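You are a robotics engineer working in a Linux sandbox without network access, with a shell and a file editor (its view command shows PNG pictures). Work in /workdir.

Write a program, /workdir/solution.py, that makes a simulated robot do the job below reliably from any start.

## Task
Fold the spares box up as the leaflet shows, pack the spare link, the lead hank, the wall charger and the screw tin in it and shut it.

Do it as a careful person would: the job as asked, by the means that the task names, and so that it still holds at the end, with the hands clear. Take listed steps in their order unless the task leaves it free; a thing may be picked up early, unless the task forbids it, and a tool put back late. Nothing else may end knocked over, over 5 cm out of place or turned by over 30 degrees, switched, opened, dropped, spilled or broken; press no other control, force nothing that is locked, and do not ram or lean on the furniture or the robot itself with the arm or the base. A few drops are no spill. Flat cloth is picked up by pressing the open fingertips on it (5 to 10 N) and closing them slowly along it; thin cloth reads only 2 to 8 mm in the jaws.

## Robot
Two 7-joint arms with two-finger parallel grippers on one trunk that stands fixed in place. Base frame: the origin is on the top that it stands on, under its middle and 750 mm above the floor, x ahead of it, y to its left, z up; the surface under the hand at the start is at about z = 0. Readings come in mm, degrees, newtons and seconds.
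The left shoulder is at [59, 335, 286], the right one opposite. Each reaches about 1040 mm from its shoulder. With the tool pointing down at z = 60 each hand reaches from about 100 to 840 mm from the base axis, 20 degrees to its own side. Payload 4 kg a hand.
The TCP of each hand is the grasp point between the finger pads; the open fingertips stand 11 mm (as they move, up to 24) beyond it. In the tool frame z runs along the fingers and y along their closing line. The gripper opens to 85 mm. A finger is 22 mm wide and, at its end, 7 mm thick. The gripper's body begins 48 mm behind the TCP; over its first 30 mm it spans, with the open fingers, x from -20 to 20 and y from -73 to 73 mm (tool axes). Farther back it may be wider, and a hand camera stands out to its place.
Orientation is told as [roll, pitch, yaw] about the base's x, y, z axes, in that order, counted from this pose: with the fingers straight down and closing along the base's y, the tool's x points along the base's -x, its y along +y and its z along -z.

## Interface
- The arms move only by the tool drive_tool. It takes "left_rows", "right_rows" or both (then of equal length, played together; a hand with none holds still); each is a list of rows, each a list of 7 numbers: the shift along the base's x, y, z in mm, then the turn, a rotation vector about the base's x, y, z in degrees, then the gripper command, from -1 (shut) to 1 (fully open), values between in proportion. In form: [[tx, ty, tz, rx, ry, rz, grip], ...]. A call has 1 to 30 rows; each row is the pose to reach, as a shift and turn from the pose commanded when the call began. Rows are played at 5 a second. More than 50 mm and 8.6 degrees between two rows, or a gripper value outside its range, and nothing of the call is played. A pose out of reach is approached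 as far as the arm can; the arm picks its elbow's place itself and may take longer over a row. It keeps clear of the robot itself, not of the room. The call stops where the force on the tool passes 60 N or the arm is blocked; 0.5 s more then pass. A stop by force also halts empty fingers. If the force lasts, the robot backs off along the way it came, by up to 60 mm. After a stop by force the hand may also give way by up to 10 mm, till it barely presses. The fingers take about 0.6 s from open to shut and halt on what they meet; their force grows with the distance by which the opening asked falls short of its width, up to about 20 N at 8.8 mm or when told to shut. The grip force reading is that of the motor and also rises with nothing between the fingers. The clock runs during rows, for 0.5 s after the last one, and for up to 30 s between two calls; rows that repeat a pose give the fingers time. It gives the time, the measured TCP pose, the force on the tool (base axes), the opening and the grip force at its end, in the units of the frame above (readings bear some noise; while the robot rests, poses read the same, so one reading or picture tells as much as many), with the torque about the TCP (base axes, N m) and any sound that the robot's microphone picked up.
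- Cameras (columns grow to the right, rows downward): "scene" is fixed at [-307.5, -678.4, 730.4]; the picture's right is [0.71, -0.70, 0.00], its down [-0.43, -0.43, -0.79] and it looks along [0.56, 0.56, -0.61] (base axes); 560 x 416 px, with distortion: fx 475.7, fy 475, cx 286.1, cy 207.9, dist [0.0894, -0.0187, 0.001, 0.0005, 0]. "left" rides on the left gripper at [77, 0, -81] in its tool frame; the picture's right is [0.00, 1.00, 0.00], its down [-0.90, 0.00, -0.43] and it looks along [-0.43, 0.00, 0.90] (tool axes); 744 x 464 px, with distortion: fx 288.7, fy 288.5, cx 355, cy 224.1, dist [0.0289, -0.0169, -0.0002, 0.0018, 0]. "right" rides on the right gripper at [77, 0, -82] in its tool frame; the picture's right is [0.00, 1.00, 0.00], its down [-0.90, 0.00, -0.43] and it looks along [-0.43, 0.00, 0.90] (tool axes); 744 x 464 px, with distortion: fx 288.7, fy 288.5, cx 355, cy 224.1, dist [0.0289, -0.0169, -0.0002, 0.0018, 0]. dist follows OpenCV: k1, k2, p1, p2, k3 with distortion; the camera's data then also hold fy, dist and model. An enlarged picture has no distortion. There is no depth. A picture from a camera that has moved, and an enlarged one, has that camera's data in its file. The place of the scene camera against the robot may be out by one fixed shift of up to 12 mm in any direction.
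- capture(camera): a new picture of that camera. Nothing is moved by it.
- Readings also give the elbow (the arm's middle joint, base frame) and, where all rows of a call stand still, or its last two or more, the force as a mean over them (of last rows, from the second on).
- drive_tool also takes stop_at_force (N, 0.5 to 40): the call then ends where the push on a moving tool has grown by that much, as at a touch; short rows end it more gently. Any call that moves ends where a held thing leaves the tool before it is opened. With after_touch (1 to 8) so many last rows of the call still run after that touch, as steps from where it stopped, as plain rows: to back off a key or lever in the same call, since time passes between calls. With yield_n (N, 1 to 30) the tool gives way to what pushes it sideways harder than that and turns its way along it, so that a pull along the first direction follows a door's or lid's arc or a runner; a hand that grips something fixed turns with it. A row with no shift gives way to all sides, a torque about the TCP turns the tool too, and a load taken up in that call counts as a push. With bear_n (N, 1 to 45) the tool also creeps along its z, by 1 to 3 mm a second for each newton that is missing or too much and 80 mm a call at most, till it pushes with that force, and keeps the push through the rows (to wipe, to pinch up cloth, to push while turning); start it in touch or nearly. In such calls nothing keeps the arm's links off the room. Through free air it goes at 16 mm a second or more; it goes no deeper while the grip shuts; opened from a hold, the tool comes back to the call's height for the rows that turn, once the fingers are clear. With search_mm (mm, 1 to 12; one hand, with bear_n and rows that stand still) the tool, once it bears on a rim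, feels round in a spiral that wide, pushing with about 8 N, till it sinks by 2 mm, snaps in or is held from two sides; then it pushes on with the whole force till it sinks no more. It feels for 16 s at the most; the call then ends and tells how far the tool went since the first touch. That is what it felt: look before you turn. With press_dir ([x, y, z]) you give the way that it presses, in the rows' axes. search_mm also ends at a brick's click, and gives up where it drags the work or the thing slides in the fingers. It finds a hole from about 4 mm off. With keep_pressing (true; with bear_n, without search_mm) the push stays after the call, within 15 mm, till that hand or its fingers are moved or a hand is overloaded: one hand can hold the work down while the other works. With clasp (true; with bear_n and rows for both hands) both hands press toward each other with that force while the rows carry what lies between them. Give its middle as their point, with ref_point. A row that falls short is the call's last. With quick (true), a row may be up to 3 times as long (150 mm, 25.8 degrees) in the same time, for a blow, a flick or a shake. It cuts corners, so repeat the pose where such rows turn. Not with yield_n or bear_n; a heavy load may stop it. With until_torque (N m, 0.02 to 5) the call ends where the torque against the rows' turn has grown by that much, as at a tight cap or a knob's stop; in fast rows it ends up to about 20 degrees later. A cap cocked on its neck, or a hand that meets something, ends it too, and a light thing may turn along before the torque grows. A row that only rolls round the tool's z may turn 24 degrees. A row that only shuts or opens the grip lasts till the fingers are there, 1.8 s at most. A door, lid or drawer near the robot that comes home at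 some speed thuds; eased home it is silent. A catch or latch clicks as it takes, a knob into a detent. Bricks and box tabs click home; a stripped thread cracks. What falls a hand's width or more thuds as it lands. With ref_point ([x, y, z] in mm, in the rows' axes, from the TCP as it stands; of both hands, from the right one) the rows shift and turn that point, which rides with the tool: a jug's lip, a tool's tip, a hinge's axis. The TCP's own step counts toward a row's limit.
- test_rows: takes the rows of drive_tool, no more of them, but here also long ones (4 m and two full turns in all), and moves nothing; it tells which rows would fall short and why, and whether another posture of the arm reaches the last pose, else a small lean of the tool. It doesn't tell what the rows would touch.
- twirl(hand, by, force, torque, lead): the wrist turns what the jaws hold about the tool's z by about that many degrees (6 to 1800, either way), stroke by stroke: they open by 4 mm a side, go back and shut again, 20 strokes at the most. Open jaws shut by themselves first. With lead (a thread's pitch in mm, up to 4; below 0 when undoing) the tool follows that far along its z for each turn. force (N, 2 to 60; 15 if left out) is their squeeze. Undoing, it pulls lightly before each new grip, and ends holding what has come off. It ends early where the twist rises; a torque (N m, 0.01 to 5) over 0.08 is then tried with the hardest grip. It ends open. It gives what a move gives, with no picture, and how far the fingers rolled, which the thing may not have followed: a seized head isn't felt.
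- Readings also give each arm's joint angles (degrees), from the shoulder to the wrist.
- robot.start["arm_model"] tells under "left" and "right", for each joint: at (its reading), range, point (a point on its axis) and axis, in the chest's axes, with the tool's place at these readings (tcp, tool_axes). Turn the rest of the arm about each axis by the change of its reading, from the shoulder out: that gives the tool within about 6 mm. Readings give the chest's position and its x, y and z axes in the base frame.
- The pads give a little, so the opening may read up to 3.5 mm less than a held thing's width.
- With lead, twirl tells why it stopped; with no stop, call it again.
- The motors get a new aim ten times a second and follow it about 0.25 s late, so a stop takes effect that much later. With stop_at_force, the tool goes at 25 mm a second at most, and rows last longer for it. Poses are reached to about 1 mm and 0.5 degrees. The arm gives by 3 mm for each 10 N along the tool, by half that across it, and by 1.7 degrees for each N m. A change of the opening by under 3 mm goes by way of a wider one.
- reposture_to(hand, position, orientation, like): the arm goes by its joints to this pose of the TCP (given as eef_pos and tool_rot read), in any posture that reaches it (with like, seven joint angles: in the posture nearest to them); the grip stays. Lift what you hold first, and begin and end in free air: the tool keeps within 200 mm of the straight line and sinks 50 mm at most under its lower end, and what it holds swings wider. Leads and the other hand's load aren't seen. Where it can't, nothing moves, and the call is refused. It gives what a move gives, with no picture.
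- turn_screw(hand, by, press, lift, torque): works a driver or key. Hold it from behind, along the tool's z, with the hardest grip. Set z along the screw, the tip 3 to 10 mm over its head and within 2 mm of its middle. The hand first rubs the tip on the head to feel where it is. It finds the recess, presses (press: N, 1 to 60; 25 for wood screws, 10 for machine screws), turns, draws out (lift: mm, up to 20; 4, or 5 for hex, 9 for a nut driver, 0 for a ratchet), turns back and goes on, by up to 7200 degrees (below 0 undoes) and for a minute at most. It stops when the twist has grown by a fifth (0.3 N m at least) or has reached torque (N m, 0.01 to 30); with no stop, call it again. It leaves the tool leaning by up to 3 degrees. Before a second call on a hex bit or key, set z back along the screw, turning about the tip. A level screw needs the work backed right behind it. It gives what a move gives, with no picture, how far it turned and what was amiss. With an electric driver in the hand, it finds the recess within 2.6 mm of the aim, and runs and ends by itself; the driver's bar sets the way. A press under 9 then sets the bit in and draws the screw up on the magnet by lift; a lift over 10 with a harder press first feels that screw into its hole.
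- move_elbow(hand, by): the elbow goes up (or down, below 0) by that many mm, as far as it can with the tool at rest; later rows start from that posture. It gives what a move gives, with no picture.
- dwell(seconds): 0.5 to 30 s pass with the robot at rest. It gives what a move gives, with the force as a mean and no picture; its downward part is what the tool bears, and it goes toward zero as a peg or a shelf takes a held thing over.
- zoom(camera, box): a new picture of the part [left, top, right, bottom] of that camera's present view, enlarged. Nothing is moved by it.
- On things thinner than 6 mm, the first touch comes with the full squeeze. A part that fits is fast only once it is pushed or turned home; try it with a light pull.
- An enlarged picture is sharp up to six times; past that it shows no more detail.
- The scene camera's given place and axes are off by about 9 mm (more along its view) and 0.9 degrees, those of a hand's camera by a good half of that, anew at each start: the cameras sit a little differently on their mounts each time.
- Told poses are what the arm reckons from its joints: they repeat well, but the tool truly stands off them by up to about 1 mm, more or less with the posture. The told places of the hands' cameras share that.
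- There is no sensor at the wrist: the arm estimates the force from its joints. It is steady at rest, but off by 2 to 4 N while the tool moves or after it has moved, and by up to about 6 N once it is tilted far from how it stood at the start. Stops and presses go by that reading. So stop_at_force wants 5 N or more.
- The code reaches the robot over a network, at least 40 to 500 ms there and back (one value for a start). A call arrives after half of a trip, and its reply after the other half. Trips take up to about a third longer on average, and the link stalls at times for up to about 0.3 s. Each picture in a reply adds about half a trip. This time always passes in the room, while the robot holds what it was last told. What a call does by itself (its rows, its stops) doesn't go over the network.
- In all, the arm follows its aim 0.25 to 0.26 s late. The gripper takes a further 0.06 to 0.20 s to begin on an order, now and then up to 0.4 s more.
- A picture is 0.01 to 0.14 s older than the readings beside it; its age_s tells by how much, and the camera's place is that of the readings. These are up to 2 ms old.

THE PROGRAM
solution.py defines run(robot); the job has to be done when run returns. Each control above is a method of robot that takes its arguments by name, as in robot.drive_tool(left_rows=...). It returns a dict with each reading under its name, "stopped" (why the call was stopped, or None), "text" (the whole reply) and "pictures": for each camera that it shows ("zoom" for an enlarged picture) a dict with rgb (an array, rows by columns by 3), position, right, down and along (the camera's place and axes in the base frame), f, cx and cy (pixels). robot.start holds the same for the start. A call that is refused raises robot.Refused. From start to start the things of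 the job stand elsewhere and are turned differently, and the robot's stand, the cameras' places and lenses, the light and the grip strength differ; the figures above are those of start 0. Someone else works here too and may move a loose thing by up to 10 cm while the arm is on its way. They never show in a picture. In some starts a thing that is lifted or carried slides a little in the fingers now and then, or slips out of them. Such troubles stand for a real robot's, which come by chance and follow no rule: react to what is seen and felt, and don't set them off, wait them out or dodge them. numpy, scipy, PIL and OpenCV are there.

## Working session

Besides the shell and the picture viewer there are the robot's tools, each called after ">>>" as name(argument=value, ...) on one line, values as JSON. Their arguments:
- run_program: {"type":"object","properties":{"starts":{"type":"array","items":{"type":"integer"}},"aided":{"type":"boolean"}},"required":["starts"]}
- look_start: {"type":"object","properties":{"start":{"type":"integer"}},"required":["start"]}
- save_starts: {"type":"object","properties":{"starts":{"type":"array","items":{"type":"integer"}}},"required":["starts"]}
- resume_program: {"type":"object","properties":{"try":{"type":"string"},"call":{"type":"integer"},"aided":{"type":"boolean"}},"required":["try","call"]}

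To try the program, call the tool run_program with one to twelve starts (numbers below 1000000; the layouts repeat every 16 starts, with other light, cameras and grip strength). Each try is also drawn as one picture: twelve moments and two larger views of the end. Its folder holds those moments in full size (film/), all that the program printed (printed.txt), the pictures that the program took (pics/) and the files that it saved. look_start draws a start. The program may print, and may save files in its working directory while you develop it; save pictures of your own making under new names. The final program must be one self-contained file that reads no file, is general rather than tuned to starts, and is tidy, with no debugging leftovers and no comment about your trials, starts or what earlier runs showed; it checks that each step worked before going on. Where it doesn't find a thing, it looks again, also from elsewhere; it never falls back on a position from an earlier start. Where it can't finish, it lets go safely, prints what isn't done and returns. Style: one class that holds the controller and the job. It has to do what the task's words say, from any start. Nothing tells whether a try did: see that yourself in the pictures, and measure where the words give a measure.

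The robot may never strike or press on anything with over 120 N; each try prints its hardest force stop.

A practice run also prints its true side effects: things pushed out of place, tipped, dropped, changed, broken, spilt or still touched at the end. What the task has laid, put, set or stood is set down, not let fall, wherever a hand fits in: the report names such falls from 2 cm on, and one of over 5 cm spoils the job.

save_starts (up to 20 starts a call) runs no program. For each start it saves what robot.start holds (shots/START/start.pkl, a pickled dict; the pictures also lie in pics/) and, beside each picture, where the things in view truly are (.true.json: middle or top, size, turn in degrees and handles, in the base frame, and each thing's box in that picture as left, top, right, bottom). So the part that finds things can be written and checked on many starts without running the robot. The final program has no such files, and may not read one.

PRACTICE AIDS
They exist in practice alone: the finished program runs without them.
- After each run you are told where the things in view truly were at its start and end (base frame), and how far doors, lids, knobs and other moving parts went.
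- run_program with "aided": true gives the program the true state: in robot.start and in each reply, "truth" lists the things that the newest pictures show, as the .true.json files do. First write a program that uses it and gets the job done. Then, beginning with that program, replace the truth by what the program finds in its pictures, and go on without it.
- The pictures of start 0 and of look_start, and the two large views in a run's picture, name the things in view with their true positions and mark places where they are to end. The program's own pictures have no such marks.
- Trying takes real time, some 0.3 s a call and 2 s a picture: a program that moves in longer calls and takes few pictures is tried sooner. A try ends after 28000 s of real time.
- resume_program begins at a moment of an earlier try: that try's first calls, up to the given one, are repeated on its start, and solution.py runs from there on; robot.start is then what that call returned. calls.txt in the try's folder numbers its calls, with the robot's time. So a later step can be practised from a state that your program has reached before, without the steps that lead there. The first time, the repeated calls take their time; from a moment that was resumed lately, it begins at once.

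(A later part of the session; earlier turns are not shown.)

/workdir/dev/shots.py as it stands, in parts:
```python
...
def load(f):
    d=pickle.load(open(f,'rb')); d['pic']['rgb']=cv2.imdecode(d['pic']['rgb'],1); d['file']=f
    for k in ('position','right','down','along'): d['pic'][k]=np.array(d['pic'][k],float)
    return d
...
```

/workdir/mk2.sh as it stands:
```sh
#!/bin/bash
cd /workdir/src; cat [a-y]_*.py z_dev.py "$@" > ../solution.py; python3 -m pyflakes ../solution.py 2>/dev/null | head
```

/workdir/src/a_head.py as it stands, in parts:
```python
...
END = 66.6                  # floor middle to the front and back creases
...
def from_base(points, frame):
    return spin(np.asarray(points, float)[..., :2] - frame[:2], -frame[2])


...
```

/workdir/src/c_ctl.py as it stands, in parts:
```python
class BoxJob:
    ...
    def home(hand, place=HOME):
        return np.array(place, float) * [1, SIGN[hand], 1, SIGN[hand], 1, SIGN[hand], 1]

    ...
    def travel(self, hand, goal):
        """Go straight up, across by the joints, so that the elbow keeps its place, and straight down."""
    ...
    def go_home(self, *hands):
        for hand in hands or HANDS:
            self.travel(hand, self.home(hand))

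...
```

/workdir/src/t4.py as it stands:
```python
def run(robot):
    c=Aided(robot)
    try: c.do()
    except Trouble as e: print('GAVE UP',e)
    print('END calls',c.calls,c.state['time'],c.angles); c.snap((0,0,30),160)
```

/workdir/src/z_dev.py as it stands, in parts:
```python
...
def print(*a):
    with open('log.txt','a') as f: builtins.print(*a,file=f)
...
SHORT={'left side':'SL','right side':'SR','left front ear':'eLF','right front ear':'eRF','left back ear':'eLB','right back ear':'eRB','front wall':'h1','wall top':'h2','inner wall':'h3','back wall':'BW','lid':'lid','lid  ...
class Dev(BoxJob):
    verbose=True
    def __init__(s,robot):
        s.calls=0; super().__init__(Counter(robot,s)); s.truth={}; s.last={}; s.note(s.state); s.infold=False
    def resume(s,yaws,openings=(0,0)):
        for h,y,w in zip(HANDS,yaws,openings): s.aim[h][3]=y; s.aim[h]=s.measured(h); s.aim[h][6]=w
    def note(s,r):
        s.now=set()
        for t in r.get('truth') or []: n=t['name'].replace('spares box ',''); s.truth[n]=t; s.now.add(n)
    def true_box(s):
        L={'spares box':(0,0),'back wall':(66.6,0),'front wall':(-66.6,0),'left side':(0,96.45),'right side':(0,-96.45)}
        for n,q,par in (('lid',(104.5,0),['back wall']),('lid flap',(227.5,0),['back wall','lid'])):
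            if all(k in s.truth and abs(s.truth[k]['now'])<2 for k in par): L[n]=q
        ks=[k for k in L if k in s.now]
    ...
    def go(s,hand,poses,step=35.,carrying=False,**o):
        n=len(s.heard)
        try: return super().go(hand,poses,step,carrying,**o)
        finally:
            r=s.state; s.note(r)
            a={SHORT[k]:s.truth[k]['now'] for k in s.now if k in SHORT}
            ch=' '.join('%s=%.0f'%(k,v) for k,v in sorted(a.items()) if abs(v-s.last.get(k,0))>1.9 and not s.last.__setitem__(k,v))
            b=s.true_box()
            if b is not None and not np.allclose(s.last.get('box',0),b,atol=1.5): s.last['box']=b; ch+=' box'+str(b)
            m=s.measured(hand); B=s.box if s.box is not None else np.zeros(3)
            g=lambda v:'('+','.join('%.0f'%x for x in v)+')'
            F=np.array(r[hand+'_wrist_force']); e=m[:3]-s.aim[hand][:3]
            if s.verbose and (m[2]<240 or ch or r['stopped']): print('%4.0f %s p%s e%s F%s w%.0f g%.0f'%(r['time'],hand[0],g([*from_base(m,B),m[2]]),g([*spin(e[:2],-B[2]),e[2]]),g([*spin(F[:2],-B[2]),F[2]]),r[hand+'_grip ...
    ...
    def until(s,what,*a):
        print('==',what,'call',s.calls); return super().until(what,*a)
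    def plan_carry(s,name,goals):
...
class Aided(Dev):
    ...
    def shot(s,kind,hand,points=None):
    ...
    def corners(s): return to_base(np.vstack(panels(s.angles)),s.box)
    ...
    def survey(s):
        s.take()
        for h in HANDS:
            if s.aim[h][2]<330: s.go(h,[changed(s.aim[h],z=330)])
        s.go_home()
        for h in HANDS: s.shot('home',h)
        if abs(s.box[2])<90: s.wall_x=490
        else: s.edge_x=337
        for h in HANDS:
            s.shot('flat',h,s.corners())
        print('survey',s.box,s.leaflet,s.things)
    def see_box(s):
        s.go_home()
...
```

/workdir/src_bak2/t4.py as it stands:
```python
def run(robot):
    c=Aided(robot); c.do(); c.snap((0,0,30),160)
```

```bash
cd /workdir && python3 - <<'E'
def sub(f,a,b,n=1):
    s=open(f).read(); assert s.count(a)>=1,(f,a); open(f,'w').write(s.replace(a,b,n))
sub('src/z_dev.py',"""s.truth[n]=t; s.now.add(n)
""","""s.truth[n]=t; s.now.add(n)
        if 'lid' in s.now and 'back wall' not in s.now and s.box is not None and 'pivot' in s.truth['lid']:
            p=s.truth['lid']['pivot']; b=np.degrees(np.arctan2(p[2]-1.5,from_base(p,s.box)[0]-END))
            if p[2]>3: s.truth['back wall']=dict(s.truth.get('back wall',{}),now=round(b,1)); s.now.add('BWx')
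""")
sub('src/z_dev.py',"""            r=s.state; s.note(r)
            a={SHORT[k]:s.truth[k]['now'] for k in s.now if k in SHORT}""","""            r=s.state; s.note(r); now=s.now
            if s.spy and r[hand+'_eef_pos'][2]<200 and abs(r[hand+'_eef_pos'][2]-140)>2: s.note(s.robot.capture(camera='scene')); s.now|=now
            a={SHORT[k]:s.truth[k]['now'] for k in s.truth if k in SHORT}""")
sub('src/z_dev.py',"    verbose=True\n","    verbose=True; spy=False\n")
sub('src/z_dev.py',"""        print('==',what,'call',s.calls); return super().until(what,*a)""","""        print('==',what,'call',s.calls); s.spy=what in('fold the lid','fold the back wall'); return super().until(what,*a[:2],2 if what=='fold the lid' else 3)""")
E
grep -n "pivot" -m2 -r shots/0/pics/*.true.json | head -3; python3 -c "
import json;d=json.load(open('/workdir/shots/0/pics/000_left.true.json'));d=d if isinstance(d,list) else d.get('things',d)
print([t for t in d if t['name'].endswith(' lid')])"; ./mk2.sh t4.py
```

```text
shots/0/pics/000_left.true.json:1:{"time_s": 0.0, "things": [{"name": "spares box", "centre": [169.0, -8.0, 2.0], "size": [193.0, 133.0, 3.0], "yaw": -86.0, "tilt": 0, "foot_top_z": [0.0, 3.0], "box": [122, -31, 208, -22]}, {"name": "spare link", "centre": [83.0, 185.0, 8.0], "size": [109.0, 19.0, 16.0], "yaw": 21.0, "tilt": 0, "foot_top_z": [0.0, 17.0]}, {"name": "spares box inside", "top": [171.0, -8.0, 3.0], "size": [166.0, 96.0], "yaw": -86.0}, {"name": "lead hank", "centre": [213.0, 215.0, 11.0], "size": [92.0, 33.0, 22.0], "yaw": -23.0, "tilt": 0, "foot_top_z": [0.0, 22.0], "box": [378, -32, 405, -8]}, {"name": "wall charger", "centre": [30.0, -215.0, 11.0], "size": [44.0, 34.0, 22.0], "yaw": -66.0, "tilt": 0, "foot_top_z": [0.0, 22.0]}, {"name": "box leaflet", "centre":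 [352.0, -424.0, 133.0], "size": [420.0, 193.0, 265.0], "yaw": -91.0, "tilt": 0, "foot_top_z": [0.0, 265.0], "box": [-45, -6, 96, 162]}, {"name": "spares box right lid wing", "centre": [344.0, -103.0, 2.0], "handles": [[353.0, -110.0, 2.0]], "moves": "turns", "axis": [-1.0, -0.06, 0.0], "pivot": [341.0, -89.0, 2.0], "now": 0.0, "shut_open": [90.0, 0.0], "box": [128, 22, 172, 119]}, {"name": "spares box left lid wing", "centre": [331.0, 109.0, 2.0], "handles": [[338.0, 117.0, 2.0]], "moves": "turns", "axis": [1.0, 0.06, 0.0], "pivot": [329.0, 94.0, 2.0], "now": 0.0, "shut_open": [90.0, 0.0], "box": [293, 11, 327, 110]}, {"name": "spares box right back ear", "centre": [261.0, -118.0, 2.0], "handles": [[277.0, -113.0, 2.0]], "moves": "turns", "axis": [0.06, -1.0, 0.0], "pivot": [239.0, -120.0, 2.0], "now": 0.0, "shut_open": [90.0, 0.0], "box": [92, -27, 137, 23]}, {"name": "spares box lid flap", "centre": [411.0, 7.0, 2.0], "handles": [[418.0, 8.0, 2.0]], "moves": "turns", "axis": [0.06, -1.0, 0.0], "pivot": [396.0, 7.0, 2.0], "now": 0.0, "shut_open": [90.0, 0.0], "box": [177, 115, 303, 146]}, {"name": "spares box lid", "centre": [335.0, 3.0, 2.0], "moves": "turns", "axis": [0.06, -1.0, 0.0], "pivot": [273.0, -1.0, 2.0], "now": -0.0, "shut_open": [90.0, 0.0], "box": [139, 5, 308, 125]}, {"name": "spares box left back ear", "centre": [246.0, 113.0, 2.0], "handles": [[263.0, 106.0, 2.0]], "moves": "turns", "axis": [0.06, -1.0, 0.0], "pivot": [225.0, 112.0, 2.0], "now": 0.0, "shut_open": [90.0, 0.0], "box": [294, -32, 325, 9]}, {"name": "spares box right side", "centre": [176.0, -123.0, 2.0], "moves": "turns", "axis": [-1.0, -0.06, 0.0], "pivot": [175.0, -104.0, 2.0], "now": 0.0, "shut_open": [90.0, 0.0], "box": [90, -30, 123, -21]}, {"name": "spares box back wall", "centre":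 [255.0, -2.0, 2.0], "moves": "turns", "axis": [0.06, -1.0, 0.0], "pivot": [235.0, -4.0, 2.0], "now": -0.0, "shut_open": [90.0, 0.0], "box": [124, -32, 296, 18]}, {"name": "spares box left side", "centre": [162.0, 107.0, 2.0], "moves": "turns", "axis": [1.0, 0.06, 0.0], "pivot": [163.0, 88.0, 2.0], "now": 0.0, "shut_open": [90.0, 0.0]}, {"name": "spares box right front ear", "centre": [90.0, -129.0, 2.0], "handles": [[72.0, -126.0, 2.0]], "moves": "turns", "axis": [-0.06, 1.0, 0.0], "pivot": [113.0, -128.0, 2.0], "now": 0.0, "shut_open": [90.0, 0.0]}]}
shots/0/pics/000_right.true.json:1:{"time_s": 0.0, "things": [{"name": "spares box", "centre": [169.0, -8.0, 2.0], "size": [193.0, 133.0, 3.0], "yaw": -86.0, "tilt": 0, "foot_top_z": [0.0, 3.0], "box": [475, -32, 656, 25]}, {"name": "spare link", "centre": [83.0, 185.0, 8.0], "size": [109.0, 19.0, 16.0], "yaw": 21.0, "tilt": 0, "foot_top_z": [0.0, 17.0]}, {"name": "spares box inside", "top": [171.0, -8.0, 3.0], "size": [166.0, 96.0], "yaw": -86.0}, {"name": "lead hank", "centre": [213.0, 215.0, 11.0], "size": [92.0, 33.0, 22.0], "yaw": -23.0, "tilt": 0, "foot_top_z": [0.0, 22.0], "box": [713, -21, 755, 48]}, {"name": "wall charger", "centre": [30.0, -215.0, 11.0], "size": [44.0, 34.0, 22.0], "yaw": -66.0, "tilt": 0, "foot_top_z": [0.0, 22.0]}, {"name": "box leaflet", "centre": [352.0, -424.0, 133.0], "size": [420.0, 193.0, 265.0], "yaw": -91.0, "tilt": 0, "foot_top_z": [0.0, 265.0], "box": [-45, 30, 403, 278]}, {"name": "spares box right lid wing", "centre": [344.0, -103.0, 2.0], "handles": [[353.0, -110.0, 2.0]], "moves": "turns", "axis": [-1.0, -0.06, 0.0], "pivot": [341.0, -89.0, 2.0], "now": 0.0, "shut_open": [90.0, 0.0], "box": [444, 67, 475, 157]}, {"name": "spares box left lid wing", "centre": [331.0, 109.0, 2.0], "handles":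 [[338.0, 117.0, 2.0]], "moves": "turns", "axis": [1.0, 0.06, 0.0], "pivot": [329.0, 94.0, 2.0], "now": 0.0, "shut_open": [90.0, 0.0], "box": [601, 57, 643, 148]}, {"name": "spares box right back ear", "centre": [261.0, -118.0, 2.0], "handles": [[277.0, -113.0, 2.0]], "moves": "turns", "axis": [0.06, -1.0, 0.0], "pivot": [239.0, -120.0, 2.0], "now": 0.0, "shut_open": [90.0, 0.0], "box": [443, 20, 474, 67]}, {"name": "spares box lid flap", "centre": [411.0, 7.0, 2.0], "handles": [[418.0, 8.0, 2.0]], "moves": "turns", "axis": [0.06, -1.0, 0.0], "pivot": [396.0, 7.0, 2.0], "now": 0.0, "shut_open": [90.0, 0.0], "box": [468, 154, 595, 181]}, {"name": "spares box lid", "centre": [335.0, 3.0, 2.0], "moves": "turns", "axis": [0.06, -1.0, 0.0], "pivot": [273.0, -1.0, 2.0], "now": -0.0, "shut_open": [90.0, 0.0], "box": [464, 51, 629, 162]}, {"name": "spares box left back ear", "centre": [246.0, 113.0, 2.0], "handles": [[263.0, 106.0, 2.0]], "moves": "turns", "axis": [0.06, -1.0, 0.0], "pivot": [225.0, 112.0, 2.0], "now": 0.0, "shut_open": [90.0, 0.0], "box": [632, 8, 675, 55]}, {"name": "spares box right side", "centre": [176.0, -123.0, 2.0], "moves": "turns", "axis": [-1.0, -0.06, 0.0], "pivot": [175.0, -104.0, 2.0], "now": 0.0, "shut_open": [90.0, 0.0], "box": [443, -32, 482, 24]}, {"name": "spares box back wall", "centre": [255.0, -2.0, 2.0], "moves": "turns", "axis": [0.06, -1.0, 0.0], "pivot": [235.0, -4.0, 2.0], "now": -0.0, "shut_open": [90.0, 0.0], "box": [472, 12, 644, 63]}, {"name": "spares box left side", "centre": [162.0, 107.0, 2.0], "moves": "turns", "axis": [1.0, 0.06, 0.0], "pivot": [163.0, 88.0, 2.0], "now": 0.0, "shut_open": [90.0, 0.0], "box": [643, -29, 688, 13]}, {"name": "spares box right front ear", "centre": [90.0, -129.0, 2.0], "handles": [[72.0, -126.0, 2.0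]], "moves": "turns", "axis": [-0.06, 1.0, 0.0], "pivot": [113.0, -128.0, 2.0], "now": 0.0, "shut_open": [90.0, 0.0]}]}
shots/0/pics/000_scene.true.json:1:{"time_s": 0.0, "things": [{"name": "spares box", "centre": [169.0, -8.0, 2.0], "size": [193.0, 133.0, 3.0], "yaw": -86.0, "tilt": 0, "foot_top_z": [0.0, 3.0], "box": [196, 217, 280, 287]}, {"name": "spare link", "centre": [83.0, 185.0, 8.0], "size": [109.0, 19.0, 16.0], "yaw": 21.0, "tilt": 0, "foot_top_z": [0.0, 17.0], "box": [141, 210, 174, 241]}, {"name": "spares box inside", "top": [171.0, -8.0, 3.0], "size": [166.0, 96.0], "yaw": -86.0}, {"name": "lead hank", "centre": [213.0, 215.0, 11.0], "size": [92.0, 33.0, 22.0], "yaw": -23.0, "tilt": 0, "foot_top_z": [0.0, 22.0], "box": [179, 187, 214, 203]}, {"name": "wall charger", "centre": [30.0, -215.0, 11.0], "size": [44.0, 34.0, 22.0], "yaw": -66.0, "tilt": 0, "foot_top_z": [0.0, 22.0], "box": [236, 323, 265, 349]}, {"name": "box leaflet", "centre": [352.0, -424.0, 133.0], "size": [420.0, 193.0, 265.0], "yaw": -91.0, "tilt": 0, "foot_top_z": [0.0, 265.0], "box": [344, 152, 579, 423]}, {"name": "spares box right lid wing", "centre": [344.0, -103.0, 2.0], "handles": [[353.0, -110.0, 2.0]], "moves": "turns", "axis": [-1.0, -0.06, 0.0], "pivot": [341.0, -89.0, 2.0], "now": 0.0, "shut_open": [90.0, 0.0]}, {"name": "spares box left lid wing", "centre": [331.0, 109.0, 2.0], "handles": [[338.0, 117.0, 2.0]], "moves": "turns", "axis": [1.0, 0.06, 0.0], "pivot": [329.0, 94.0, 2.0], "now": 0.0, "shut_open": [90.0, 0.0], "box": [245, 189, 277, 210]}, {"name": "spares box right back ear", "centre": [261.0, -118.0, 2.0], "handles": [[277.0, -113.0, 2.0]], "moves": "turns", "axis": [0.06, -1.0, 0.0], "pivot": [239.0, -120.0, 2.0], "now": 0.0, "shut_open": [90.0, 0.0]}, {"name": "spares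 box lid flap", "centre": [411.0, 7.0, 2.0], "handles": [[418.0, 8.0, 2.0]], "moves": "turns", "axis": [0.06, -1.0, 0.0], "pivot": [396.0, 7.0, 2.0], "now": 0.0, "shut_open": [90.0, 0.0], "box": [281, 188, 315, 205]}, {"name": "spares box lid", "centre": [335.0, 3.0, 2.0], "moves": "turns", "axis": [0.06, -1.0, 0.0], "pivot": [273.0, -1.0, 2.0], "now": -0.0, "shut_open": [90.0, 0.0], "box": [245, 190, 304, 233]}, {"name": "spares box left back ear", "centre": [246.0, 113.0, 2.0], "handles": [[263.0, 106.0, 2.0]], "moves": "turns", "axis": [0.06, -1.0, 0.0], "pivot": [225.0, 112.0, 2.0], "now": 0.0, "shut_open": [90.0, 0.0], "box": [221, 206, 244, 217]}, {"name": "spares box right side", "centre": [176.0, -123.0, 2.0], "moves": "turns", "axis": [-1.0, -0.06, 0.0], "pivot": [175.0, -104.0, 2.0], "now": 0.0, "shut_open": [90.0, 0.0], "box": [248, 262, 282, 295]}, {"name": "spares box back wall", "centre": [255.0, -2.0, 2.0], "moves": "turns", "axis": [0.06, -1.0, 0.0], "pivot": [235.0, -4.0, 2.0], "now": -0.0, "shut_open": [90.0, 0.0], "box": [233, 210, 282, 247]}, {"name": "spares box left side", "centre": [162.0, 107.0, 2.0], "moves": "turns", "axis": [1.0, 0.06, 0.0], "pivot": [163.0, 88.0, 2.0], "now": 0.0, "shut_open": [90.0, 0.0], "box": [193, 212, 231, 235]}, {"name": "spares box right front ear", "centre": [90.0, -129.0, 2.0], "handles": [[72.0, -126.0, 2.0]], "moves": "turns", "axis": [-0.06, 1.0, 0.0], "pivot": [113.0, -128.0, 2.0], "now": 0.0, "shut_open": [90.0, 0.0], "box": [232, 286, 260, 306]}]}
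[{'name': 'spares box lid', 'centre': [335.0, 3.0, 2.0], 'moves': 'turns', 'axis': [0.06, -1.0, 0.0], 'pivot': [273.0, -1.0, 2.0], 'now': -0.0, 'shut_open': [90.0, 0.0], 'box': [139, 5, 308, 125]}]
```

```bash
cd /workdir && python3 - <<'E'
def sub(f,a,b,n=1):
    s=open(f).read(); assert s.count(a)>=1,(f,a); open(f,'w').write(s.replace(a,b,n))
sub('src/z_dev.py',"""            s.shot('flat',h,s.corners())
""","""            s.shot('flat',h,s.corners())
            s.travel(h,s.home(h,(230,110,310,180,0,0,0))); s.shot('cal',h); s.go_home(h)
""")
E
./mk2.sh t4.py; cat > sm.sh <<'E'
#!/bin/bash
# summary of a run number
for d in /workdir/runs/$1_start*; do echo -n "#### ${d##*_}: "; grep -E "^==|While|GAVE|END|REFUSED|click|Traceback|Error" $d/log.txt $d/printed.txt -h | cut -c1-110 | sed -E 's/ call [0-9]+//; s/== (fold|pack) the //; s/.*click.*/CLICK/; s/While trying to [a-z ]*: /!/; s/\{.*//' | uniq -c | sed -E 's/^ *1 //; s/^ *//' | tr '\n' '|' | sed -E 's/(left|right) (side|back ear|front ear|lid wing)\|/./g' | cut -c1-700; echo; done
E
chmod +x sm.sh
```

```text
(no output)
```

>>> run_program(starts=[0,1,3,4,6,7,10,11,14], aided=true)

```text
start 0: the simulator could not run this start; take another

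start 1: the simulator could not run this start; take another

start 3: the simulator could not run this start; take another

start 4: the simulator could not run this start; take another

start 6: the simulator could not run this start; take another

start 7: the simulator could not run this start; take another

start 10: the simulator could not run this start; take another

start 11: the simulator could not run this start; take another

start 14: the simulator could not run this start; take another
```

```bash
cd /workdir; ls; ls -lt runs | head -15; wc -l src/* solution.py t*.py; python3 -m py_compile solution.py && echo ok; free -m; df -h /workdir /tmp
```

```text
dev
fake.py
lg.sh
mk.sh
mk2.sh
mon.py
off.py
pics
runs
shots
sm.sh
solution.py
src
src_bak1
src_bak2
start0
total 292
drwxr-xr-x 4 agent agent 4096 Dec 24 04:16 063_start2
drwxr-xr-x 4 agent agent 4096 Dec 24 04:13 063_start0
drwxr-xr-x 4 agent agent 4096 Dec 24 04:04 063_start9
drwxr-xr-x 4 agent agent 4096 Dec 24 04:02 063_start5
drwxr-xr-x 4 agent agent 4096 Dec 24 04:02 063_start1
drwxr-xr-x 4 agent agent 4096 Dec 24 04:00 063_start12
drwxr-xr-x 4 agent agent 4096 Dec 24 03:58 063_start10
drwxr-xr-x 4 agent agent 4096 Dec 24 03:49 063_start3
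drwxr-xr-x 4 agent agent 4096 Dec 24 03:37 062_start9
drwxr-xr-x 4 agent agent 4096 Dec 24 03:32 061_start1
drwxr-xr-x 4 agent agent 4096 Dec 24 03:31 061_start5
drwxr-xr-x 4 agent agent 4096 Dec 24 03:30 061_start2
drwxr-xr-x 4 agent agent 4096 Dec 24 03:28 061_start0
drwxr-xr-x 3 agent agent 4096 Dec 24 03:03 060_start0
   257 src/a_head.py
    48 src/b_model.py
   348 src/c_ctl.py
   186 src/d_ops.py
   107 src/e_things.py
   102 src/g_job.py
     6 src/t1.py
    11 src/t2.py
     7 src/t3.py
     5 src/t4.py
    26 src/t5.py
     8 src/t6.py
    14 src/t7.py
    16 src/t8.py
    10 src/t9.py
   129 src/z_dev.py
  1182 solution.py
  2462 total
ok
               total        used        free      shared  buff/cache   available
Mem:            3984         336        3620          13         253        3648
Swap:              0           0           0
Filesystem      Size  Used Avail Use% Mounted on
/dev/vda        252G  2.5G   79G   3% /
/dev/vda        252G  2.5G   79G   3% /wc: 't*.py': No such file or directory
```

```bash
cd /workdir; cat src/a_head.py src/b_model.py
```

```text
"""Fold the spares box from its flat blank, pack it and shut it.

Lengths are in mm, angles in degrees. The box frame has its origin under the middle of the
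floor, u toward the lid and v to the left of that; a box pose is (x, y, direction of u).
A hand pose is (x, y, z, yaw, lean_x, lean_y, opening), where the lean tells how far the wrist
tilts toward x and y.
"""
import itertools
from collections import namedtuple

import cv2
import numpy as np
from scipy.optimize import least_squares
from scipy.spatial.transform import Rotation

HANDS = SIDES = ('left', 'right')
SIGN = {'left': 1, 'right': -1}
OTHER = {'left': 'right', 'right': 'left'}
TOOL_DOWN = np.diag([-1.0, 1.0, -1.0])
SHOULDER = np.array([60.0, 330.0, 286.0])   # the left one; the right arm mirrors the left in all
UPPER_ARM, FOREARM = 421.0, 314.5
WRIST_BACK = 309.5          # from the TCP to the middle of the wrist
JOINT_LIMITS = np.array([175, 126, 175, 180, 175, 117, 175])
LEAST_REACH = 248           # the arm cannot bring its wrist nearer to its shoulder
YAW_RANGE = (12, 343)       # of the left hand, counted from the way that its arm points
STIFFNESS = 3.0             # N for each mm that the hand is kept from going down
FINGER = 22                 # its width
TRAVEL_Z = 140
HOME = (210, 190, 330, 0, 12, 0, 0)     # where the left hand waits and looks at the box; the right one mirrors it
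PARKS = (HOME, (300, 300, 350, 30, 0, 0, 0), (300, 400, 400, 55, 0, 0, 0))   # farther out of the other's way

# The blank: where its creases lie and how wide its panels are.
CARD = 3.0
END = 66.6                  # floor middle to the front and back creases
SIDE = 96.45                # floor middle to the side creases
EAR = 63.2                  # floor middle to the ear creases
WALL = 38.0
LID = 123.0
WING, WING_WIDTH = 92.0, 28.0
FLAP_WIDTH = 29.6
FRONT_WIDTH = 79.7          # front wall, wall top and inner wall together
RIM = 41.0                  # height of the finished walls

# The things to pack, in their order: size, and pose in the box.
THINGS = {
    'spare link': ((109, 19, 16), (35, -25, 90)),
    'lead hank': ((92, 33, 22), (1.5, 53, 0)),
    'wall charger': ((44, 34, 22), (-13, -52, 90)),
    'screw tin': ((35, 35, 18), (-13, 2, 90)),
}
CARRY_Z = 48                # the underside of a carried thing just clears the walls

# A piece of two-handed work, in the box frame: ways to do it (each a cost and a list of strokes),
# poses in which the other hand may hold the box down, balls that the moving card sweeps through,
# and poses in which the other hand may press the tabs home after the strokes.
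Work = namedtuple('Work', 'ways holds swept presses', defaults=((), None))


class Trouble(Exception):
    """A step could not be done as meant."""


class Slipped(Trouble):
    """What the hand carried has left it."""


def sin(a):
    return np.sin(np.radians(a))


def cos(a):
    return np.cos(np.radians(a))


def wrap(a, period=360):
    return (a + period / 2) % period - period / 2


def turn(vector):
    """Matrix of a rotation vector, or matrices of many."""
    return Rotation.from_rotvec(np.radians(vector)).as_matrix()


def spin(points, a):
    """Plane points turned about the origin."""
    return np.asarray(points, float) @ np.array([[cos(a), sin(a)], [-sin(a), cos(a)]])


def to_base(points, frame):
    """Points (plane or spatial) of a frame (x, y, angle) in the base frame."""
    points = np.array(points, float)
    points[..., :2] = spin(points[..., :2], frame[2]) + frame[:2]
    return points


def from_base(points, frame):
    return spin(np.asarray(points, float)[..., :2] - frame[:2], -frame[2])


def tool_axes(poses):
    poses = np.asarray(poses, float)
    zero = np.zeros(poses.shape[:-1])
    lean = turn(np.stack([-poses[..., 5], poses[..., 4], zero], -1))
    return lean @ turn(np.stack([zero, zero, poses[..., 3]], -1)) @ TOOL_DOWN


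def tip_length(opening):
    """How far the fingertips stand beyond the TCP."""
    return np.sqrt(57.5 ** 2 - (opening / 2 - 5.6) ** 2) - 33.1


def tip_pose(tip, yaw, lean=(0, 0), opening=0, pad=(0, 0)):
    """The pose with the middle of the fingertips at tip, or the pad that lies toward pad."""
    pose = np.array([0, 0, 0, yaw, *lean, opening], float)
    axes = tool_axes(pose)
    offset = np.sign(axes[:2, 1] @ pad) * opening / 2
    pose[:3] = np.asarray(tip) - axes @ [0, offset, tip_length(opening)]
    return pose


def holds_at(spots, yaws=range(0, 360, 45), leans=(0, -8, 8, -16, 16)):
    """Poses with the shut fingertips on any of the spots."""
    return np.array([tip_pose(spot, yaw, lean) for spot in spots for yaw in yaws
                     for lean in itertools.product(leans, (0, -8, 8, -16, 16))])


def placed(hand, poses, frame):
    """Poses of a frame in the base frame, their yaw wound into the hand's range."""
    poses = to_base(poses, frame)
    poses[..., 4:6] = spin(poses[..., 4:6], frame[2])
    middle = SIGN[hand] * (np.mean(YAW_RANGE) - 55)
    poses[..., 3] = middle + wrap(poses[..., 3] + frame[2] - middle)
    return poses


def changed(pose, **values):
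    pose = np.array(pose, float)
    for name, value in values.items():
        pose[('x', 'y', 'z', 'yaw', 'lean_x', 'lean_y', 'opening').index(name)] = value
    return pose


def in_steps(start, poses, step=35.0):
    """Rows along the poses, none too long or too sharply turned."""
    rows = []
    for pose in np.asarray(poses, float):
        change = pose - start
        count = int(max(np.linalg.norm(change[:3]) / step, np.linalg.norm(change[3:6]) / 7.5) - 1e-6) + 1
        rows += [np.append(start[:6] + change[:6] * k / count, pose[6]) for k in range(1, count + 1)]
        start = pose
    return np.array(rows)


def hand_balls(poses, axes=None):
    """Balls (x, y, z, radius) that enclose the hand, its camera and the wrist at each pose."""
    poses = np.atleast_2d(np.asarray(poses, float))
    axes = tool_axes(poses) if axes is None else axes
    opening = poses[:, 6]
    share, tip = opening / 85, tip_length(opening)
    balls = [(0, 0, -105, 40), (0, 0, -145, 46), (0, 0, -190, 47), (0, 0, -235, 47), (0, 0, -280, 48),
             (0, 0, -320, 52), (-40, 0, -85, 22), (-40, 0, -108, 22), (80, 0, -93, 24), (52, 0, -108, 12)]
    for side in (1, -1):
        balls += [(0, side * (opening / 2 + 4), tip - 11, 11), (0, side * (opening / 2 + 4), tip - 30, 12),
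                  (0, side * 15, -65, 25), (55, side * 25, -160, 28),
                  (0, side * (20 + 42 * share), -22 - 18 * share, 15),
                  (0, side * (36 + 26 * share), -42 - 19 * share, 15),
                  (0, side * (52 + 10 * share), -62 - 20 * share, 15)]
    balls = np.stack([np.stack(np.broadcast_arrays(*ball, opening)[:4], -1) for ball in balls], 1)
    balls[..., :3] = poses[:, None, :3] + np.einsum('nij,nkj->nki', axes, balls[..., :3])
    return balls


def gaps(balls, others):
    """For each set of balls, its least distance from any of the others."""
    others = others.reshape(-1, 4)
    flat = balls.reshape(-1, 4)
    square = (flat[:, :3] ** 2).sum(1)[:, None] + (others[:, :3] ** 2).sum(1) - 2 * flat[:, :3] @ others[:, :3].T
    apart = (np.sqrt(np.maximum(square, 0)) - others[:, 3]).min(1) - flat[:, 3]
    return apart.reshape(balls.shape[:-1]).min(-1)


def wrists(poses):
    return poses[..., :3] - WRIST_BACK * tool_axes(poses)[..., 2]


def arm_line(hand, poses):
    """From the shoulder to the wrist, for the right arm mirrored."""
    return wrists(poses) * [1, SIGN[hand], 1] - SHOULDER


def posture(hand, pose):
    """Joint angles for a pose that keep the elbow up, a little outward, and no joint near its end."""
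    line = arm_line(hand, pose)
    span = np.linalg.norm(line)
    bend = np.degrees(np.arccos(np.clip((span ** 2 - UPPER_ARM ** 2 - FOREARM ** 2) / (2 * UPPER_ARM * FOREARM), -1, 1)))
    slope = np.degrees(np.arccos(line[2] / span) - np.arctan2(FOREARM * sin(bend), UPPER_ARM + FOREARM * cos(bend)))
    heading = np.degrees(np.arctan2(line[1], line[0]))
    tool = tool_axes(pose * [1, 1, 1, SIGN[hand], 1, SIGN[hand], 1]) @ turn([0, 0, 180])
    options = []
    for swivel in np.array([4, 10, 16, 22, 30, 40]) * np.clip(slope / 25 - 0.3, 0, 1):
        upper = turn(-swivel * line / span) @ turn([0, 0, heading]) @ turn([0, slope, 0])
        shoulder = Rotation.from_matrix(upper).as_euler('ZYZ', degrees=True) * [-1, 1, 1] if swivel else (-heading, slope, 0)
        wrist = Rotation.from_matrix((upper @ turn([0, bend, 0])).T @ tool).as_euler('ZYZ', degrees=True)
        for wrist in (wrist, wrap(wrist * [1, -1, 1] + [180, 0, 180])):
            joints = np.array([*shoulder, bend, *wrist])
            margin = min((JOINT_LIMITS - np.abs(joints)).min(), 30)
            options.append((margin - 0.5 * abs(swivel - 16) - 0.15 * abs(joints[4]), joints))
    return max(options, key=lambda option: option[0])[1]


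def swing_balls(hand, start, goal, joints):
    """Balls that enclose hand and forearm while the joints go from one pose's angles to another's."""
    joints = np.linspace(*joints, 24)
    mirror = np.array([1, SIGN[hand], 1])
    upper = Rotation.from_euler('ZYZ', joints[:, :3] * [-1, 1, 1], degrees=True)
    fore = upper * Rotation.from_euler('Y', joints[:, 3:4], degrees=True)
    axes = (fore * Rotation.from_euler('ZYZ', joints[:, 4:] + [0, 0, 180], degrees=True)).as_matrix() * np.outer(mirror, mirror)
    elbow = (SHOULDER + upper.apply([0, 0, UPPER_ARM])) * mirror
    wrist = elbow + fore.apply([0, 0, FOREARM]) * mirror
    poses = np.linspace(start, goal, len(joints))
    tcp = wrist + WRIST_BACK * axes[:, :, 2]
    error = np.linspace(start[:3] - tcp[0], goal[:3] - tcp[-1], len(joints))     # the links are a little offset
    poses[:, :3] = tcp + error
    forearm = np.linspace(elbow, wrist + error, 7, axis=1)
    return np.concatenate([hand_balls(poses, axes), np.insert(forearm, 3, 46, axis=2)], axis=1)


def from_stand(points):
    """How far points lie from the robot's stand: its foot, bracket and leaning pole, and the arms' bases."""
    x, y, z = np.moveaxis(points[..., :3], -1, 0)
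    return np.min([np.hypot(np.maximum(np.hypot(x, y) - 40, 0), np.maximum(z - 90, 0)),
                   np.linalg.norm(np.maximum([np.abs(x + 10) - 78, np.abs(y) - 18, np.abs(z - 96) - 6], 0), axis=0),
                   np.hypot(x + np.maximum(z - 105, 0) / 6, y) - 20,
                   np.hypot(np.hypot(x - SHOULDER[0], np.abs(y) - SHOULDER[1]), np.maximum(z - 300, 0)) - 52], axis=0)


def outside(points, frame, size):
    """How far plane points lie outside a rectangle about a frame's origin (below 0 inside)."""
    over = np.abs(from_base(points, frame)) - np.asarray(size[:2]) / 2
    return np.linalg.norm(np.maximum(over, 0), axis=-1) + np.minimum(over.max(-1), 0)


def along_outline(corners, step):
    """Points along a closed outline."""
    corners = np.asarray(corners, float)
    return np.vstack([np.linspace(a, b, int(np.linalg.norm(b - a) / step) + 1, endpoint=False)
                      for a, b in zip(corners, np.roll(corners, -1, 0))])


def mirrored(half):
    return [*half, *[(u, -v) for u, v in half[::-1]]]


def thing_balls(name, pose, bottom=0):
    length, width, height = THINGS[name][0]
    along = np.linspace(-1, 1, 2 + length // 25) * (length - width) / 2
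    return np.array([(*to_base([u, 0], pose), bottom + height / 2, width / 2 + 2) for u in along])


# Each crease: the crease that carries it, a point on it and the way from it to its panel, and
# that panel's outline; all as on the flat blank. The floor is carried by nothing.
FLOOR = mirrored([(-END, 97), (END, 97)])
CREASES = {
    'front wall': (None, (-END, 0), (-1, 0), mirrored([(-104.5, 97.3), (-END, 97.3)])),
    'wall top': ('front wall', (-104.5, 0), (-1, 0), mirrored([(-111.1, 92.7), (-104.5, 92.7)])),
    'inner wall': ('wall top', (-111.1, 0), (-1, 0), mirrored([(-146.3, 90), (-111.1, 92.7)])),
    'back wall': (None, (END, 0), (1, 0), mirrored([(END, 97.3), (104.5, 97.3)])),
    'lid': ('back wall', (104.5, 0), (1, 0), mirrored([(104.5, WING), (227.5, WING)])),
    'lid flap': ('lid', (227.5, 0), (1, 0), mirrored([(227.5, 87), (257.1, 80)])),
}
for _name, _side in (('left', 1), ('right', -1)):
    for _part, _parent, _point, _out, _outline in (
            ('side', None, (0, SIDE), (0, 1), [(-EAR, SIDE), (-EAR, 134.7), (EAR, 134.7), (EAR, SIDE)]),
            ('front ear', _name + ' side', (-EAR, 0), (-1, 0), [(-EAR, 99), (-112, 99), (-112, 122), (-92.5, 132.5), (-EAR, 132.5)]),
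            ('back ear', _name + ' side', (EAR, 0), (1, 0), [(EAR, 100), (EAR, 133), (89.5, 133), (109, 123.5), (109, 100)]),
            ('lid wing', 'lid', (0, WING), (0, 1), [(111, WING), (144, 120), (209, 120), (220, WING)])):
        CREASES[f'{_name} {_part}'] = (_parent, *[np.multiply(p, (1, _side)) for p in (_point, _out, _outline)])

LEAFLET = (193.0, 420.0, 268.0)     # it stands like a tent: width, length of its ridge, height


def ear_name(side, end):
    return f"{'left' if side > 0 else 'right'} {'back' if end > 0 else 'front'} ear"


def from_leaflet(points, leaflet):
    """How far points lie from the standing leaflet."""
    width, length, height = LEAFLET
    across, along = np.moveaxis(np.abs(from_base(points, leaflet)), -1, 0)
    slope = ((across - width / 2) * height + points[..., 2] * width / 2) / np.hypot(height, width / 2)
    over = np.stack([np.maximum(slope, points[..., 2] - height), along - length / 2], -1)
    return np.linalg.norm(np.maximum(over, 0), axis=-1) + np.minimum(over.max(-1), 0)


def panels(angles, depth=CARD / 2):
    """The panels' outlines in the box frame with the creases at these angles, at a depth in the card."""
    frames = {None: (np.eye(3), np.zeros(3))}
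    outlines = [np.column_stack([FLOOR, [depth] * len(FLOOR)])]
    for name, (parent, point, out, outline) in CREASES.items():
        axes, origin = frames[parent]
        point = np.array([*point, CARD / 2])
        bend = turn(np.multiply((out[1], -out[0], 0), angles[name]))
        frames[name] = axes, origin = axes @ bend, origin + axes @ (point - bend @ point)
        outlines.append(np.column_stack([outline, [depth] * len(outline)]) @ axes.T + origin)
    return outlines
```

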